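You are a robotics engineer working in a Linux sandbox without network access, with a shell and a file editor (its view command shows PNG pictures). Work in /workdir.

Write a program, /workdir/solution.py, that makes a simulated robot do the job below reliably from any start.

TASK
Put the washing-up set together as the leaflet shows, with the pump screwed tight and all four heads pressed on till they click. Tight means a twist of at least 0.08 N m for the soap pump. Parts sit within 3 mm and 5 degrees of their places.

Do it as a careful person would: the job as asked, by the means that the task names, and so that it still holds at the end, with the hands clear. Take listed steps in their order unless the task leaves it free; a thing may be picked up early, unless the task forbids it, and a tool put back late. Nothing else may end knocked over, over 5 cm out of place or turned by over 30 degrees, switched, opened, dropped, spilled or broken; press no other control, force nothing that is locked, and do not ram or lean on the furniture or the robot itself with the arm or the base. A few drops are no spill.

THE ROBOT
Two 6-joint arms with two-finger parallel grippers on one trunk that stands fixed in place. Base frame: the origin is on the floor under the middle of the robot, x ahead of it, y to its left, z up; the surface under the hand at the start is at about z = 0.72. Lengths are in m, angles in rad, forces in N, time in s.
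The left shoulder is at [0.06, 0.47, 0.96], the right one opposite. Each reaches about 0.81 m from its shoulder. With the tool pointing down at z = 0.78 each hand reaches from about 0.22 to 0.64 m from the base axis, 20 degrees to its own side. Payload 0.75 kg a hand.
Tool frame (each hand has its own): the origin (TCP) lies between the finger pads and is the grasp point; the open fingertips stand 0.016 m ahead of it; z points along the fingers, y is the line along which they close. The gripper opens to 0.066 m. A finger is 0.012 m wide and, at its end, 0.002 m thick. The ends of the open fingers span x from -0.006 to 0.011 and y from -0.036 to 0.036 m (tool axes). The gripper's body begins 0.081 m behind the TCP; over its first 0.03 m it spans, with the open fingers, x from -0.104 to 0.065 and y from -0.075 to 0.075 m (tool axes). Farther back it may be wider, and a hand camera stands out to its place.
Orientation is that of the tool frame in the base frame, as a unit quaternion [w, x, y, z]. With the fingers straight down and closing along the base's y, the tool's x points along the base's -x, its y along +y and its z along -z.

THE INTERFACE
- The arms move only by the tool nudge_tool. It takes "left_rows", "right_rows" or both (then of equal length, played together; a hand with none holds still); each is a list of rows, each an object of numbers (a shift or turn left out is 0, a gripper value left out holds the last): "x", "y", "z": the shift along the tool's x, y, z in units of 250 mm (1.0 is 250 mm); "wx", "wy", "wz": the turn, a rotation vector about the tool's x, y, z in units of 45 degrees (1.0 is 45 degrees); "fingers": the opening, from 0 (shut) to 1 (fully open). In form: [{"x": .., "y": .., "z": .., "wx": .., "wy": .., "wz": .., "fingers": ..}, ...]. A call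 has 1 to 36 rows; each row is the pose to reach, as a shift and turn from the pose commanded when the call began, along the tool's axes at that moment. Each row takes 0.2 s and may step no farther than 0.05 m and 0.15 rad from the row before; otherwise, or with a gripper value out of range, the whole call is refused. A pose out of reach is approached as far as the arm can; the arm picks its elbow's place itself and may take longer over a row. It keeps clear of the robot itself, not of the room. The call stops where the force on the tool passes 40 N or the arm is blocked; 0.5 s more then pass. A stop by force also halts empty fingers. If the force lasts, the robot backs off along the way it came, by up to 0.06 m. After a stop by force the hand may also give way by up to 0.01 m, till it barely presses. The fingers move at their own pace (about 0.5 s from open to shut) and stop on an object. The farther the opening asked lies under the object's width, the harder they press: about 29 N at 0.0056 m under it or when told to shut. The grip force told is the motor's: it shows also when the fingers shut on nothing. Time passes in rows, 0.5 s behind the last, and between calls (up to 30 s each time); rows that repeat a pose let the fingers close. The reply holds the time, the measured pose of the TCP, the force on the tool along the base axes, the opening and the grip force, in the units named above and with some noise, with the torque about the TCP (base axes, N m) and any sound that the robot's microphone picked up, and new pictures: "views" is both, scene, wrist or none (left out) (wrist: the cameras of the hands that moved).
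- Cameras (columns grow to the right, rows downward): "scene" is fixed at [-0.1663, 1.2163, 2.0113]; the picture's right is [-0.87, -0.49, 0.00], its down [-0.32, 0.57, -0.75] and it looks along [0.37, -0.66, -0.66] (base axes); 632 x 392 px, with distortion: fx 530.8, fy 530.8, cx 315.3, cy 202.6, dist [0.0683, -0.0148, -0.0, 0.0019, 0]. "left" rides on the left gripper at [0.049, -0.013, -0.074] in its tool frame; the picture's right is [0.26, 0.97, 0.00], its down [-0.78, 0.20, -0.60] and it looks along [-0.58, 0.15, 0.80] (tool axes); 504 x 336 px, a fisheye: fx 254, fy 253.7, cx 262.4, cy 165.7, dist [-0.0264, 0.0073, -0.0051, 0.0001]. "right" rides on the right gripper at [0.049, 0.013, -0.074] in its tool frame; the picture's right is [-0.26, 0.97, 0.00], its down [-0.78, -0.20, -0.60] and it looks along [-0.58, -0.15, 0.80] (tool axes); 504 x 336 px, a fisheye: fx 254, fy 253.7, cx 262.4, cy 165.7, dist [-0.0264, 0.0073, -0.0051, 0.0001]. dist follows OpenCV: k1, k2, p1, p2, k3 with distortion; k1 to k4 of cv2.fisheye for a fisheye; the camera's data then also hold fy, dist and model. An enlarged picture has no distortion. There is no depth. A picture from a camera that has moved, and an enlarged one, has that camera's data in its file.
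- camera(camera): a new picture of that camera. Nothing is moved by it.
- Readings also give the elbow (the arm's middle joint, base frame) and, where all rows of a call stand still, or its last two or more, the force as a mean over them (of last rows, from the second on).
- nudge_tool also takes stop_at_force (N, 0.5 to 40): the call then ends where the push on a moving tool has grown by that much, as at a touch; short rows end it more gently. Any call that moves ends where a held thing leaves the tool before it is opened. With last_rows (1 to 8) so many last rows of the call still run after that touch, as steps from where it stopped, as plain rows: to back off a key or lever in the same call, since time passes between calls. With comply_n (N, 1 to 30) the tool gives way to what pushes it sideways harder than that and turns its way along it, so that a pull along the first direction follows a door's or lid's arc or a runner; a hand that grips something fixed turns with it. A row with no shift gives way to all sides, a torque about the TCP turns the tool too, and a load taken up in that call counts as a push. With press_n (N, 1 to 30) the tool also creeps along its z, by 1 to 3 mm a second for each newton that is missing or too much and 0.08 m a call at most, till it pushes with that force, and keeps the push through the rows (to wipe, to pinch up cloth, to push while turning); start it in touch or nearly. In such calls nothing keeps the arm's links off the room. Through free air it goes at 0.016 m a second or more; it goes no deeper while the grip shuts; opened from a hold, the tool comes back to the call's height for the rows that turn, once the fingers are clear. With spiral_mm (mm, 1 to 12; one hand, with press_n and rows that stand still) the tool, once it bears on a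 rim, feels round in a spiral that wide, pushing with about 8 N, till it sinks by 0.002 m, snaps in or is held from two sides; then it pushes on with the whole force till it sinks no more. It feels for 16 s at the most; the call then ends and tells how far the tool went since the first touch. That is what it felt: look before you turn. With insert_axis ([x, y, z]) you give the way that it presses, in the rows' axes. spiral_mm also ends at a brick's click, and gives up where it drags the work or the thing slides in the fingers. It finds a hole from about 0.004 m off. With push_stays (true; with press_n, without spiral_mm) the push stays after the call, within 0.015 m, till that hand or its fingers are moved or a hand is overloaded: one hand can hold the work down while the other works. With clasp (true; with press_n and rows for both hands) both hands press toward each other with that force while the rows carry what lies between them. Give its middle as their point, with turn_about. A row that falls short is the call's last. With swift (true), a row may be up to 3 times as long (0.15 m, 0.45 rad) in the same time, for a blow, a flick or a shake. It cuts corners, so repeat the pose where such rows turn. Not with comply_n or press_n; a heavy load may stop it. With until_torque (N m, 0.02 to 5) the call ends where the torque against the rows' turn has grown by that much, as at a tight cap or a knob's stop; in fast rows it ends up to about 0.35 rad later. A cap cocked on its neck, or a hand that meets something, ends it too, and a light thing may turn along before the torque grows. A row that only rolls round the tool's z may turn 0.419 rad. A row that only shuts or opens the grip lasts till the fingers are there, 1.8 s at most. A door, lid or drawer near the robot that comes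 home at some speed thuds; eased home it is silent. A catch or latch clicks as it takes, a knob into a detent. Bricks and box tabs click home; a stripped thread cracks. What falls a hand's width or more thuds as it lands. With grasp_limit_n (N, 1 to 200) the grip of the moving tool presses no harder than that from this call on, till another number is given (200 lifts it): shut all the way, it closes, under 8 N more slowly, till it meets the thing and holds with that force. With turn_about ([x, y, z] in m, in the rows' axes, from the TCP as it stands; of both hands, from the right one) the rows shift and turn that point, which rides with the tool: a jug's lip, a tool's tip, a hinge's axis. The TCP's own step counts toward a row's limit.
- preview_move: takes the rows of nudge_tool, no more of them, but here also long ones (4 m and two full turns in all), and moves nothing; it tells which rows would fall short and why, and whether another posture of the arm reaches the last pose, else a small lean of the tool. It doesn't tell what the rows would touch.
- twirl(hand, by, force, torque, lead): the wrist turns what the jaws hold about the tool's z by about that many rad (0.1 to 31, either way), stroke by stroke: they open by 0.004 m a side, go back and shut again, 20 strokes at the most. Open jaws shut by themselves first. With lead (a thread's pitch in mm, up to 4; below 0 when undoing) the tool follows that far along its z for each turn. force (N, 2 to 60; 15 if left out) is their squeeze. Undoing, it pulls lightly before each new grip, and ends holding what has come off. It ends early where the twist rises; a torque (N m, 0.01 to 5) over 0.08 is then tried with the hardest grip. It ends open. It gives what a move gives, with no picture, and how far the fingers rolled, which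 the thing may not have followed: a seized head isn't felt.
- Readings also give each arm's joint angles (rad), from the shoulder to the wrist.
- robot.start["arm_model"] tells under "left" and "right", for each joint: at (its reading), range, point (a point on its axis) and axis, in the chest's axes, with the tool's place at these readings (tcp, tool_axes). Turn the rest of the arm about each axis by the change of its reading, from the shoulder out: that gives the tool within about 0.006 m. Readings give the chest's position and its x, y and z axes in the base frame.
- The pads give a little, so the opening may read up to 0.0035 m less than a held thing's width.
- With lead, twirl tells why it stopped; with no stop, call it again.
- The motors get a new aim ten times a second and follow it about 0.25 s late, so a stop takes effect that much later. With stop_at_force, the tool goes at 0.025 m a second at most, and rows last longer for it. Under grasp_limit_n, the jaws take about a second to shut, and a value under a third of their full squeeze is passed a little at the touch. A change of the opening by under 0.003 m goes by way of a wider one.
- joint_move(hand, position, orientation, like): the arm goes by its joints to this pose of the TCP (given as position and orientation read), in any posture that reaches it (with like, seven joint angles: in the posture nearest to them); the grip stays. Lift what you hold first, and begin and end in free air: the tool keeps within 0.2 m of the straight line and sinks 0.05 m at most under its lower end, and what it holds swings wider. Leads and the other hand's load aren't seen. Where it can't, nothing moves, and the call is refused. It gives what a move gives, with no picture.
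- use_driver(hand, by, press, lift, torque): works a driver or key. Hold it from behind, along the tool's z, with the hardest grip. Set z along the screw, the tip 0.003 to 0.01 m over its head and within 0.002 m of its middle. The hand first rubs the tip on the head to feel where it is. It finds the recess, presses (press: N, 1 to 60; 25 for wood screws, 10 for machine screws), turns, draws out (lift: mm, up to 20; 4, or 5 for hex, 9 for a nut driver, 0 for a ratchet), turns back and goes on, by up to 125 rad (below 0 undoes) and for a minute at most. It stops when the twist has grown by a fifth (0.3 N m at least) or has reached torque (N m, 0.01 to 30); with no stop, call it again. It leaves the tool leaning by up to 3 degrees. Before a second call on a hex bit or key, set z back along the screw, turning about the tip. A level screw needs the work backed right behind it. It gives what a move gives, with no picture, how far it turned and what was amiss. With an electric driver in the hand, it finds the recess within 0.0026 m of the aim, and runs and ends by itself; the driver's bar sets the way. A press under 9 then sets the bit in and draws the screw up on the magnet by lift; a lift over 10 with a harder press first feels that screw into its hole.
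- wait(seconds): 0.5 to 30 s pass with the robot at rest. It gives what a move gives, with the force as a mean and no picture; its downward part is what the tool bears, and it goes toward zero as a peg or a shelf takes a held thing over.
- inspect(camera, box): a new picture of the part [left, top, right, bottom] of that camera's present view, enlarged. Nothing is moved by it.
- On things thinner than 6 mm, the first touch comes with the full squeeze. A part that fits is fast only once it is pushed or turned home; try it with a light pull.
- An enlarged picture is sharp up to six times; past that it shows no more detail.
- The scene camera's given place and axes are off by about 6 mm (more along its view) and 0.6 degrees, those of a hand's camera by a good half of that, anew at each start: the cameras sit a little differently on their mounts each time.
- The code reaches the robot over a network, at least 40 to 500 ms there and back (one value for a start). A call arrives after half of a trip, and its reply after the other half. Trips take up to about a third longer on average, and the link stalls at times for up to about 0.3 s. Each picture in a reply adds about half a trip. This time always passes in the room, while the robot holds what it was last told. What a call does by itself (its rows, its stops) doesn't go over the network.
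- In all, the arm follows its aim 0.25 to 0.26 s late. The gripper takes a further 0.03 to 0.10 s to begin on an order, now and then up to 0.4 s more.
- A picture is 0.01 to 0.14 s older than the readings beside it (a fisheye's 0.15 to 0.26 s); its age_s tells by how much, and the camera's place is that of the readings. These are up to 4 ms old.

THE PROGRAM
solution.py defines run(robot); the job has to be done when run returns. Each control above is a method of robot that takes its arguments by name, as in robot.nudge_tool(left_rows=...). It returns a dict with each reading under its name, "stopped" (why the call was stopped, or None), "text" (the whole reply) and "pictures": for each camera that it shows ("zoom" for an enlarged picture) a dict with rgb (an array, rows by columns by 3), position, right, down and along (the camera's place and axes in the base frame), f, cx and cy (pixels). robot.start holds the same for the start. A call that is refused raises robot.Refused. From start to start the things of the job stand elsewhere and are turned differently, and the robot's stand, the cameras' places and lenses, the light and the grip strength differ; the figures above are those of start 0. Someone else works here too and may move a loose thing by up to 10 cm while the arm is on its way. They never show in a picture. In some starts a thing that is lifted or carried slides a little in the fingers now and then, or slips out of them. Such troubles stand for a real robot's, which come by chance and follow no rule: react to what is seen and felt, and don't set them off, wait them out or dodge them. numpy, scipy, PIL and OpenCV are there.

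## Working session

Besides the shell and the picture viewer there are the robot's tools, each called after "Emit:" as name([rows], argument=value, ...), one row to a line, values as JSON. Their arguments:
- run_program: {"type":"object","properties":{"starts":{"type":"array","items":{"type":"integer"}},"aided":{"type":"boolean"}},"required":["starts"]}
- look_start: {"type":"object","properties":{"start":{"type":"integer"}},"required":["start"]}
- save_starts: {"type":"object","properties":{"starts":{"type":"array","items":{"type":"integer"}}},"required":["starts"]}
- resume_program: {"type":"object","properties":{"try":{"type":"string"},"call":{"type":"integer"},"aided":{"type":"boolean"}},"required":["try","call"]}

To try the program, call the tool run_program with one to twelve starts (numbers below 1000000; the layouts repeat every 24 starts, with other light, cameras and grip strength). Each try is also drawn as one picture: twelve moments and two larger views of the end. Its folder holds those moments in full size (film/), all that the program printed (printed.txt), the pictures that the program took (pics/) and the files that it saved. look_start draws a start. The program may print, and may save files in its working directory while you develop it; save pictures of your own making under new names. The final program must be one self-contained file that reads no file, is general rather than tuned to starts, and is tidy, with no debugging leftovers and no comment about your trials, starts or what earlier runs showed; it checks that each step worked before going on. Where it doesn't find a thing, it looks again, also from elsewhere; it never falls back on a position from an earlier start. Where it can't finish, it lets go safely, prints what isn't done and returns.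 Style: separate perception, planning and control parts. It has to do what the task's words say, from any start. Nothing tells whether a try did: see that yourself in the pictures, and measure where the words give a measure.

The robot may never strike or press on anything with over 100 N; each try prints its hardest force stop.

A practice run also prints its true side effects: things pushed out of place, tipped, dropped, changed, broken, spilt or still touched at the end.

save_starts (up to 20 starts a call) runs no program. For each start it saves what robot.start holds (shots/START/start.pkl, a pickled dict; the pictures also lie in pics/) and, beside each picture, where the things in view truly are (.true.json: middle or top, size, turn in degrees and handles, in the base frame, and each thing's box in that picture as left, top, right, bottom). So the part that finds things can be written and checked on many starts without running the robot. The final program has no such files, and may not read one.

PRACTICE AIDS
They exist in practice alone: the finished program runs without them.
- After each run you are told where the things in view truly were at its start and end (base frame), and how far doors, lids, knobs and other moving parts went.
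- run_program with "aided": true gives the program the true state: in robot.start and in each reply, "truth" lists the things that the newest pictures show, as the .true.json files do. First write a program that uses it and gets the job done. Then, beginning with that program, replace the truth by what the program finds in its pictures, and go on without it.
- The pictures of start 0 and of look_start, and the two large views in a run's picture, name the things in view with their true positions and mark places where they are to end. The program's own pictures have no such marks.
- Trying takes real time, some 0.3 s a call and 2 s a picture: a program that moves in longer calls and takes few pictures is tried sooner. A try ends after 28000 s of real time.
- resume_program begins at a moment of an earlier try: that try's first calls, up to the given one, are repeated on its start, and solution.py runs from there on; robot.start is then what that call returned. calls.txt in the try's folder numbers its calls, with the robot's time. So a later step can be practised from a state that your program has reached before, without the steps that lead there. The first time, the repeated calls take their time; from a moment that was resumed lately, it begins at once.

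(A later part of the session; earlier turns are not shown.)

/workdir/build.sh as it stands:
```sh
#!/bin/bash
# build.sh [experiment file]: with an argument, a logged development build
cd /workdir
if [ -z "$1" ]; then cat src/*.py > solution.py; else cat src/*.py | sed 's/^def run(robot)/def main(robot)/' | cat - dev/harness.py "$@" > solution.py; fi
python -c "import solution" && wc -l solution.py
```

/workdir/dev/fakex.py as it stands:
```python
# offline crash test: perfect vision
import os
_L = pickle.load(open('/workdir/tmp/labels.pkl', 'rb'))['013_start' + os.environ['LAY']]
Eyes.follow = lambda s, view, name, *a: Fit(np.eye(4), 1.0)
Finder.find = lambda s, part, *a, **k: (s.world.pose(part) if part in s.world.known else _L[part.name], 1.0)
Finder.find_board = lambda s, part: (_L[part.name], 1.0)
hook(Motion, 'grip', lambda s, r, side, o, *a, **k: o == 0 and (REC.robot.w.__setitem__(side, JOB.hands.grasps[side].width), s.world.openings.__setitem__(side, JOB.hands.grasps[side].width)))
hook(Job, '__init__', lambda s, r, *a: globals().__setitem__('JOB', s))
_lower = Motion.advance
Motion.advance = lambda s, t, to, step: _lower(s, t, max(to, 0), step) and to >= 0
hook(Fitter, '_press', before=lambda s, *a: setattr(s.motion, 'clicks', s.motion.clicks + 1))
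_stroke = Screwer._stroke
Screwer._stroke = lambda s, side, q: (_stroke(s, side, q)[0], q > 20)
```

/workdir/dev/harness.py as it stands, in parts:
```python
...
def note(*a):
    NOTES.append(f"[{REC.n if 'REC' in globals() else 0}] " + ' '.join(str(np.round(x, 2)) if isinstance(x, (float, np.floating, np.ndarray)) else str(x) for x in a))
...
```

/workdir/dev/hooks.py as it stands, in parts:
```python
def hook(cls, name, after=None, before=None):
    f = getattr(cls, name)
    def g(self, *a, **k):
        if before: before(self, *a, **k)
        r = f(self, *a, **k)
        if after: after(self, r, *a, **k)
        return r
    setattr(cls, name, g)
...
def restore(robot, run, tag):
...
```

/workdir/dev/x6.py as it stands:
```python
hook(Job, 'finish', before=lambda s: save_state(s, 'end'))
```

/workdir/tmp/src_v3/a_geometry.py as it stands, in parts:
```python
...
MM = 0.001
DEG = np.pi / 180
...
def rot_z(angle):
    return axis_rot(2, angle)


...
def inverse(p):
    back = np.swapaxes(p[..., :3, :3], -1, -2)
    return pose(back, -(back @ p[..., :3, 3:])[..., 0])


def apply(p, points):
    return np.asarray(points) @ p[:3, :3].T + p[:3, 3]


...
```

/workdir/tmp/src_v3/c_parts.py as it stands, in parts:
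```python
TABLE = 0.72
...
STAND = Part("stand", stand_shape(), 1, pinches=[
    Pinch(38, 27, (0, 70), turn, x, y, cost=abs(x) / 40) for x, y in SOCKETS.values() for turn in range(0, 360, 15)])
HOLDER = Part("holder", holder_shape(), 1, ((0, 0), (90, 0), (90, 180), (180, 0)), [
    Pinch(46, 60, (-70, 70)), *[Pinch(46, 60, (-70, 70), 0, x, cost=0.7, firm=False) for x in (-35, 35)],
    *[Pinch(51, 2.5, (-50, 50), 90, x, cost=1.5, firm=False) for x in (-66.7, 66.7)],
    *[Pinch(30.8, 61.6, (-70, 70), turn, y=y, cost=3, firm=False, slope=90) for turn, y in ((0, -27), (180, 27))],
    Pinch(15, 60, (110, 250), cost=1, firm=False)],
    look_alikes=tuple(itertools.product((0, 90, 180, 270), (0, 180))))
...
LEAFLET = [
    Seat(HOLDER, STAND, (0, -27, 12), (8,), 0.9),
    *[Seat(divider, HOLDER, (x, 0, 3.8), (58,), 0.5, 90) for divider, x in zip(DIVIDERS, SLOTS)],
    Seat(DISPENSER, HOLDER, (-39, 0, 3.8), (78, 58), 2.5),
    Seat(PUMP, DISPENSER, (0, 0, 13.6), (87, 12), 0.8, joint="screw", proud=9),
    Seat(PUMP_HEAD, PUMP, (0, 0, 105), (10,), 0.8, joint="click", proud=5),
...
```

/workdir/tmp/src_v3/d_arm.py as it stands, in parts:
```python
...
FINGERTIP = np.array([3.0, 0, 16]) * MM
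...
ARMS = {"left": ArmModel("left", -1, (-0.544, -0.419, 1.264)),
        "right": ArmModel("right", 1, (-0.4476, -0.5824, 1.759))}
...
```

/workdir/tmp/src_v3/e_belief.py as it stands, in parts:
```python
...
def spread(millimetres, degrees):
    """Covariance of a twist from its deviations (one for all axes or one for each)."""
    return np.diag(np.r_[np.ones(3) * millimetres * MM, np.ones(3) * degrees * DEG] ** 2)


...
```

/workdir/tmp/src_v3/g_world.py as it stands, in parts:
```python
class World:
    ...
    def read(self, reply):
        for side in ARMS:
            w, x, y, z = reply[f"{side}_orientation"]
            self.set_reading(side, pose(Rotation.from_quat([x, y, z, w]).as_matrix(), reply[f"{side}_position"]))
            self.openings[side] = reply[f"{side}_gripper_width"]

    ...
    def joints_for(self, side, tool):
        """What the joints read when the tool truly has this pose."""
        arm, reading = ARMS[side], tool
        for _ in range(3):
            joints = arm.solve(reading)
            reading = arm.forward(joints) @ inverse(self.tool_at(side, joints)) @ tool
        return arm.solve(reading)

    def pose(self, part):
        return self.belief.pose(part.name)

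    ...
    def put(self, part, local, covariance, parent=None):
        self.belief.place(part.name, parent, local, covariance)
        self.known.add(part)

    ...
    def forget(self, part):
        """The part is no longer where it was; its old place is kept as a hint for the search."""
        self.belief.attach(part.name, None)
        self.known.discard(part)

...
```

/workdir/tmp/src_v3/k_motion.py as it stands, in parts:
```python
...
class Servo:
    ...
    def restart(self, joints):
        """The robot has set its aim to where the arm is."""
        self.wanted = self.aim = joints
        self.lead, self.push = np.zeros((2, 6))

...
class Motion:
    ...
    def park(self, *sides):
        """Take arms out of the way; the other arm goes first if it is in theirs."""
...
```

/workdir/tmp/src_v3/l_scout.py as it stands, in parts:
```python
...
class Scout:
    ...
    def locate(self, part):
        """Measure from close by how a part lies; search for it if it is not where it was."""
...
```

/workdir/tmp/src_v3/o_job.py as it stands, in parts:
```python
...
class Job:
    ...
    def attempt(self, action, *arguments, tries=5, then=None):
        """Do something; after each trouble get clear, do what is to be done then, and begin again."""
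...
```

```bash
cd /workdir && grep -v "  see\|   line" runs/056_start142/notes.txt | grep -n "STATE\|PLAN\|TROUBLE\|holder" | cut -c1-170 | tail -20
```

```text
10:[65] FIND holder 22 0.53 [746 269 726] tilt 4 yaw 11 true-err [-0.  1.  0.] tilt 4 yaw 11.0
19:[65] STATE stand cpu 22 real 93
22:[74] PLAN pink block aside 0.1 l p[ 0  0 72] a0 t0
34:[115] STATE holder cpu 34 real 171
35:[119] FIND holder 2 0.51 [744 267 726] tilt 4 yaw 11 true-err [-2. -1.  1.] tilt 4 yaw 11.0
36:[119] PLAN holder exact none
37:[119] PLAN holder aside 3.4 l p[-35   0  46] a50 t46
44:[151] FIND holder 2 0.47 [ 319 -224  720] tilt 0 yaw -89 true-err [-4. -1. -0.] tilt 0 yaw -89.0
45:[151] PLAN holder exact 0.4 r p[ 0  0 46] a10 t10
56:[184] FITTED holder [ 0.4 -0.9  0.3] [ 0.1  0.1 -0.2]
57:[184] TROUBLE enough
58:[184] STATE end cpu 55 real 295
```

```bash
cd /workdir && cat > dev/x14.py <<'EOF'
def main(robot):
    now = dict(robot.start)
    job = restore(robot, '056_start142', 'holder'); w = job.world
    w.read(now); job.motion.reply = now
    for s in ARMS: job.motion.servos[s].restart(w.joints[s]); job.motion.servos[s].sag *= 0
    w.forget(HOLDER)
    job.motion.park('left', 'right'); job.scout.locate(STAND)
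    w.put(HOLDER, pose(rot_z(13 * DEG), (.841, .264, TABLE)), spread(6, 4))
    job.attempt(job.fit, LEAFLET[0], tries=4, then=job.check_stand)
hook(Hands, 'drag', before=lambda s, part, d: note('DRAG', apply(inverse(s.world.pose(part)) @ d.touch, FINGERTIP) / MM, d.way, s.world.joints_for(d.side, d.touch)))
EOF
./build.sh dev/hooks.py dev/x14.py; sed -n '/def put/,/def relabel/p;/def read/,/^$/p' src/g_world.py | head -50
```

```text
3231 solution.py
    def read(self, reply):
        for side in ARMS:
            w, x, y, z = reply[f"{side}_orientation"]
            self.set_reading(side, pose(Rotation.from_quat([x, y, z, w]).as_matrix(), reply[f"{side}_position"]))
            self.openings[side] = reply[f"{side}_gripper_width"]

    def put(self, part, local, covariance, parent=None):
        self.belief.place(part.name, parent, local, covariance)
        self.known.add(part)

    def settle(self, seat, height=0.0):
        """A part that is let go in its seat stands upright there; only a loose one can be off the middle."""
        local, loose = inverse(self.pose(seat.on)) @ self.pose(seat.part), seat.joint == "loose"
        place = np.array(seat.place) * MM + UP * height
        if loose:
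            place[:2] = local[:2, 3]
        play = 1.5 if loose else 0.3
        self.put(seat.part, pose(rot_between(local[:3, 2], UP) @ local[:3, :3], place),
                 spread((play, play, 0.3 if loose else 1.2), (0.4, 0.4, 2.5)), seat.on.name)

    def relabel(self, part, at):
```

Emit:
resume_program(try="055_start142", call=131, aided=true)

```text
start 142: the program ran to its end; ended at 405 s after 103 calls; force stops 0; side effects: none; picture: runs/057_start142/film.png
truly, at the start (base frame, m): stone sink stand middle [0.416, -0.036, 0.748], turned 52.0 degrees; white sponge holder middle [0.748, 0.268, 0.756], turned 11.0 degrees; green divider middle [0.443, 0.225, 0.768], turned -90.0 degrees; green divider middle [0.502, 0.225, 0.768], turned -90.0 degrees; green soap dispenser middle [0.299, 0.458, 0.77], turned -139.0 degrees; pink sponge block middle [0.33, 0.129, 0.762], turned 33.0 degrees; blue scouring block middle [0.554, 0.278, 0.771], turned 149.0 degrees; teal tipped brush handle middle [0.645, -0.385, 0.784], turned -90.0 degrees; orange tipped brush handle middle [0.645, -0.225, 0.784], turned -90.0 degrees; purple tipped brush handle middle [0.645, -0.305, 0.784], turned -90.0 degrees; soap pump middle [0.488, 0.437, 0.735], turned -150.0 degrees; pump head middle [0.354, 0.317, 0.73], turned 53.0 degrees; teal bottle brush head middle [0.584, -0.385, 0.764], turned 5.0 degrees; orange pot brush head middle [0.447, -0.434, 0.754], turned 156.0 degrees; purple sponge head middle [0.441, -0.247, 0.762], turned -122.0 degrees; walnut drying board middle [0.55, -0.305, 0.737], turned -90.0 degrees
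truly, at the end (base frame, m): stone sink stand middle [0.351, 0.021, 0.748], turned 62.0 degrees; white sponge holder middle [0.376, 0.008, 0.763], turned 62.0 degrees; green divider middle [0.443, 0.225, 0.768], turned -90.0 degrees; green divider middle [0.502, 0.225, 0.768], turned -90.0 degrees; green soap dispenser middle [0.299, 0.458, 0.77], turned -139.0 degrees; pink sponge block middle [0.472, 0.325, 0.771], turned 60.0 degrees; blue scouring block middle [0.554, 0.278, 0.771], turned 149.0 degrees; teal tipped brush handle middle [0.645, -0.385, 0.784], turned -90.0 degrees; orange tipped brush handle middle [0.645, -0.225, 0.784], turned -90.0 degrees; purple tipped brush handle middle [0.645, -0.305, 0.784], turned -90.0 degrees; soap pump middle [0.488, 0.437, 0.735], turned -150.0 degrees; pump head middle [0.354, 0.317, 0.73], turned 53.0 degrees; teal bottle brush head middle [0.584, -0.385, 0.764], turned 5.0 degrees; orange pot brush head middle [0.447, -0.434, 0.754], turned 156.0 degrees; purple sponge head middle [0.441, -0.247, 0.762], turned -122.0 degrees; beech drying board middle [0.55, 0.295, 0.749], turned -90.0 degrees
Trouble: the holder could not be gripped where it lay.
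calls 218 real 297 in calls 126 cpu 40 MB 231
```

```bash
cd /workdir && grep -v "  see" runs/057_start142/notes.txt | cut -c1-150 | head -60
```

```text
[120] FIND stand 2 0.67 [349  20 720] tilt 0 yaw 62 true-err [-2. -1.  0.] tilt 0 yaw 62.0
[124] FIND holder 2 0.52 [837 268 721] tilt 0 yaw 10 true-err [-2. -1.  1.] tilt 0 yaw 10.0
[124] PLAN holder exact none
[124] PLAN holder aside none
[124] PLAN holder aside none
[124] DRAG [-55.   16.   61.6] [-0.07 -0.    0.  ] [ 0.27  1.19  0.68 -0.03  0.43 -0.97]
[124] DRAG holder left 8.88 [-70.  -0.   0.] 48.0 [([0.839, 0.269, 0.751], 0)]
[127]  grip left 0.0 -> 0.0 19.0
[128]    line l miss [-0.14 -1.62 -0.62] [-0.1 -0.  -0.2] z 824.31 F [-7.1, 2.9, 2.5]
[129]    line l miss [-0.94  0.57 -0.94] [-0.   0.3  0.4] z 813.2 F [-6.0, 0.9, 4.2]
[130]    line l miss [ 0.84 -1.36  1.49] [ 0.1 -0.3 -0.4] z 807.62 F [-4.1, 1.6, 2.5]
[130]  lower to 15.0 h 13.5 lat [ 0.84 -1.37  0.  ]
[131]    line l miss [ 0.4  -1.44 -0.13] [-0.1 -0.1 -0. ] z 804.71 F [-19.0, 5.3, 3.5]
[132]    line l miss [-0.21 -0.95 -0.41] [-0.1 -0.1 -0. ] z 802.12 F [-20.2, 5.5, 4.6]
[133]    line l miss [-0.79  0.37 -0.96] [ 0.   0.3 -0. ] z 800.01 F [2.5, -0.3, 3.6]
[134]    line l miss [0.63 0.25 1.07] [ 0.   0.1 -0.1] z 795.51 F [-10.4, 2.5, 3.3]
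[135]    line l miss [ 0.28  1.1  -1.55] [-0.2 -0.3  0.5] z 794.11 F [-18.8, 4.9, 5.4]
[136]    line l miss [-1.44 -0.17 -3.34] [ 0.4  0.4 -0.5] z 793.31 F [7.5, -1.3, 5.3]
[137]    line l miss [-1.7  -0.01 -5.78] [0.  0.6 0.2] z 793.21 F [11.6, -4.2, 4.3]
[137]  CAUGHT to -25.0 h -0.73 lat [-1.73 -0.    0.  ]
[138]    line l miss [ 1.13 -1.17 -5.4 ] [-0.2 -0.   0.2] z 793.51 F [20.0, -6.0, -3.9]
[139]    line l miss [ 2.58 -1.64 -2.89] [ 0.  -0.8 -0.2] z 793.62 F [14.2, -3.1, -5.2]
[140]    line l miss [-0.5  -0.02 -4.82] [ 0.1  0.2 -0.1] z 792.91 F [-15.7, 5.8, 6.5]
[140]  CAUGHT to -25.0 h -1.82 lat [-0.51 -0.02  0.  ]
[141]    line l miss [-1.61 -0.49 -4.14] [-0.3  0.4  0.1] z 792.82 F [20.0, -5.4, -5.1]
[142]    line l miss [-0.1  -0.74 -2.91] [-0.3  0.1 -0. ] z 792.82 F [9.1, -2.8, -5.1]
[143]    line l miss [-0.23  0.42 -5.32] [-0.1  0.2  0.1] z 792.72 F [-14.8, 4.9, 5.5]
[143]  CAUGHT to -25.0 h -2.67 lat [-0.24  0.42  0.  ]
[144]    line l miss [-0.83  0.16 -4.96] [0.  0.2 0.1] z 792.92 F [19.0, -4.9, -5.7]
[145]    line l miss [ 0.23  1.66 -2.83] [0.3 0.  0.3] z 792.82 F [12.7, -4.8, -6.3]
[146]    line l miss [ 0.78  0.34 -5.31] [-0.  -0.3 -0.1] z 792.83 F [-13.7, 3.6, 2.3]
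[146]  CAUGHT to -25.0 h -3.23 lat [0.8  0.33 0.  ]
[147]    line l miss [-0.71 -1.67 -4.9 ] [-0.1  0.3  0.1] z 792.94 F [12.4, -3.4, -3.6]
[148]    line l miss [ 1.32  0.36 -0.97] [ 0.1 -0.2  0.1] z 818.93 F [8.9, -1.6, -6.5]
[149]    line l miss [ 0.87 -0.49  2.23] [-0.1 -0.2 -0.2] z 840.73 F [2.7, -0.8, -6.2]
[149] DRAGGED [([0.768, 0.274, 0.751], 0)]
[149] TROUBLE the holder could not be gripped where it lay
[150] STATE stand cpu 20 real 189
[154] FIND stand 2 0.67 [349  20 719] tilt 0 yaw 62 true-err [-2. -1.  0.] tilt 0 yaw 62.0
[158] FIND holder 2 0.54 [766 273 721] tilt 0 yaw 12 true-err [-2. -1.  1.] tilt 0 yaw 12.0
[158] PLAN holder exact none
[158] PLAN holder aside 4.8 l p[-35   0  46] a50 t50
[161]    line l miss [ 0.26 -0.15  1.16] [-0.2 -0.5  0.5] z 805.2 F [-12.9, 5.9, 4.3]
[161]  lower to 46.23 h 45.66 lat [ 0.69 -0.05  0.8 ]
[162]    line l miss [-0.05  0.57  0.11] [ 0.1 -0.2 -0.1] z 797.51 F [-13.3, 7.2, 4.2]
[163]    line l miss [ 0.24 -0.63  0.53] [ 0.1 -0.  -0.3] z 788.73 F [-12.5, 4.4, 5.5]
[164]    line l miss [-0.97 -0.45  0.02] [-0.3 -0.1  0.2] z 780.74 F [-14.0, 6.6, 3.8]
[165]    line l miss [0.78 0.67 0.3 ] [-0.1  0.  -0.1] z 776.34 F [-14.6, 7.9, 4.7]
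[165]  lower to 0.0 h 0.5 lat [0.4  0.59 0.62]
[167]  grip left 0.0 -> 59.3 24.1
[168]    line l miss [ 1.81 -0.8   7.26] [-0.1 -0.5  0.2] z 789.34 F [11.2, -5.1, -9.0]
[169]    line l miss [-0.3  -0.03 -1.71] [ 0.2  0.3 -0. ] z 818.22 F [13.9, -6.5, -9.4]
[172] ROUTE left 31 1.41
[175]    line l miss [-3.06 -0.2  -2.15] [ 0.1  0.5 -0.2] z 793.59 F [2.1, -2.0, 1.6]
[176]    line l miss [-0.87 -1.35  0.78] [-0.  -0.2 -0.3] z 782.91 F [-4.1, 7.5, 4.5]
[177]    line l miss [-0.4  -0.55  0.17] [-0.  -0.4 -0. ] z 780.71 F [-6.3, 12.8, 4.6]
[177]  lower to 5.0 h 4.67 lat [-0.05 -0.58  0.  ]
[178]    line l miss [-1.23  0.21 -0.86] [0.2 0.4 0.1] z 778.52 F [-3.9, 6.9, 4.9]
[179]    line l miss [-0.69  0.17 -1.84] [ 0.1 -0.  -0.1] z 777.01 F [-5.8, 10.2, 4.4]
[180]    line l miss [-1.21  1.22 -4.57] [ 0.3  0.  -0.2] z 777.21 F [-5.6, 10.9, 7.6]
```

```bash
cd /workdir && diff -ru tmp/src_v3 src | grep -v "^ " | cut -c1-135; export LAY=10; ./build.sh dev/hooks.py dev/fakex.py dev/x6.py && (time timeout 400 python dev/fake.py $LAY) 2>&1 | tail -7 | cut -c1-200; ./build.sh; awk 'length>120' solution.py | wc -l; python -m pyflakes solution.py 2>&1 | head -3
```

```text
diff -ru tmp/src_v3/j_grasps.py src/j_grasps.py
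--- tmp/src_v3/j_grasps.py	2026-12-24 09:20:27.040343062 +0000
+++ src/j_grasps.py	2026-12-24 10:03:15.602903449 +0000
@@ -52,12 +52,12 @@
-def posture_cost(side, joints):
+def posture_cost(side, joints, least_ease=0.04):
-    return np.where(ease > 0.04, cost, np.inf)
+    return np.where(ease > least_ease, cost, np.inf)
@@ -212,6 +212,9 @@
+HOLDER_MOUTH = np.array([(x, y, 61.6) for x in (-55, -30, 0, 40, 55) for y in (-16, 0, 16)]) * MM
+
+
@@ -228,28 +231,37 @@
-    """The best tool poses for bearing on a part's top, and how awkward each is."""
+    """The best tool poses for bearing on a part's top or hooking behind its rim, and how awkward each is."""
+    if part is HOLDER and at[2, 2] > 0.9:
+        tops = apply(at, HOLDER_MOUTH)
-               for pitch in (10, 25, 40, 48) for roll in range(-120, 121, 60)]
+               for pitch in (10, 25, 40, 48, 54) for roll in range(-120, 121, 60)]
-    costs = 60 * off_middle + 0.3 * posture_cost(side, ARMS[side].solve(touches))
+    costs = 60 * off_middle + 0.3 * posture_cost(side, ARMS[side].solve(touches), 0)
+def dragged(tool, way):
+    """The tool's poses when its fingertips have gone level ways. They swing ahead, so that the wrist stays bent."""
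+    tip = apply(tool, FINGERTIP)
+    return pose(rot(np.cross(way, UP) / 0.27), tip + way) @ shift(*-tip) @ tool
+
+
-    """How best to draw a part by its top to where it can be gripped."""
+    """How best to draw a part by its top to where it can be gripped. A pull past its middle only swings it round."""
-            tools = pose(place=ways[:, None] * np.linspace(0, 1, 5)[:, None] + 10 * MM * UP) @ touch
-            costs = cost + way_costs + 0.2 * posture_cost(side, world.joints_for(side, tools)).max(axis=1)
+            tools = np.stack([dragged(shift(z=10 * MM) @ touch, ways * share) for share in np.linspace(0, 1, 5)], 1)
+            costs = cost + way_costs + 0.2 * posture_cost(side, world.joints_for(side, tools), 0).max(axis=1)
+            costs += 30 * np.abs(np.cross(unit(ways), apply(touch, FINGERTIP) - world.middle(part))[:, 2])
diff -ru tmp/src_v3/m_hands.py src/m_hands.py
--- tmp/src_v3/m_hands.py	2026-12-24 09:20:27.040377232 +0000
+++ src/m_hands.py	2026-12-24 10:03:07.894673376 +0000
@@ -154,10 +154,10 @@
-            for stretch in [shift(*drag.way / 4)] * 4:
+            for stretch in [drag.way / 4] * 4:
-                motion.line(side, stretch @ motion.wanted(side), 5 * MM)
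-                track.home = stretch @ track.home
+                motion.line(side, dragged(motion.wanted(side), stretch), 5 * MM)
+                track.home = dragged(track.home, stretch)
3235 solution.py
The blue block sits 2.3 mm and 0.2 degrees from its place.
The washing-up set is put together.
calls 1406 real 96 in calls 0 cpu 138 MB 205

real	1m36.622s
user	2m17.036s
sys	0m1.099s
3092 solution.py
0
python3.13: No module named pyflakes
```

```bash
cd /workdir && cp solution.py tmp/final_v4.py && rm -rf tmp/src_v4 && cp -r src tmp/src_v4
```

```text
(no output)
```

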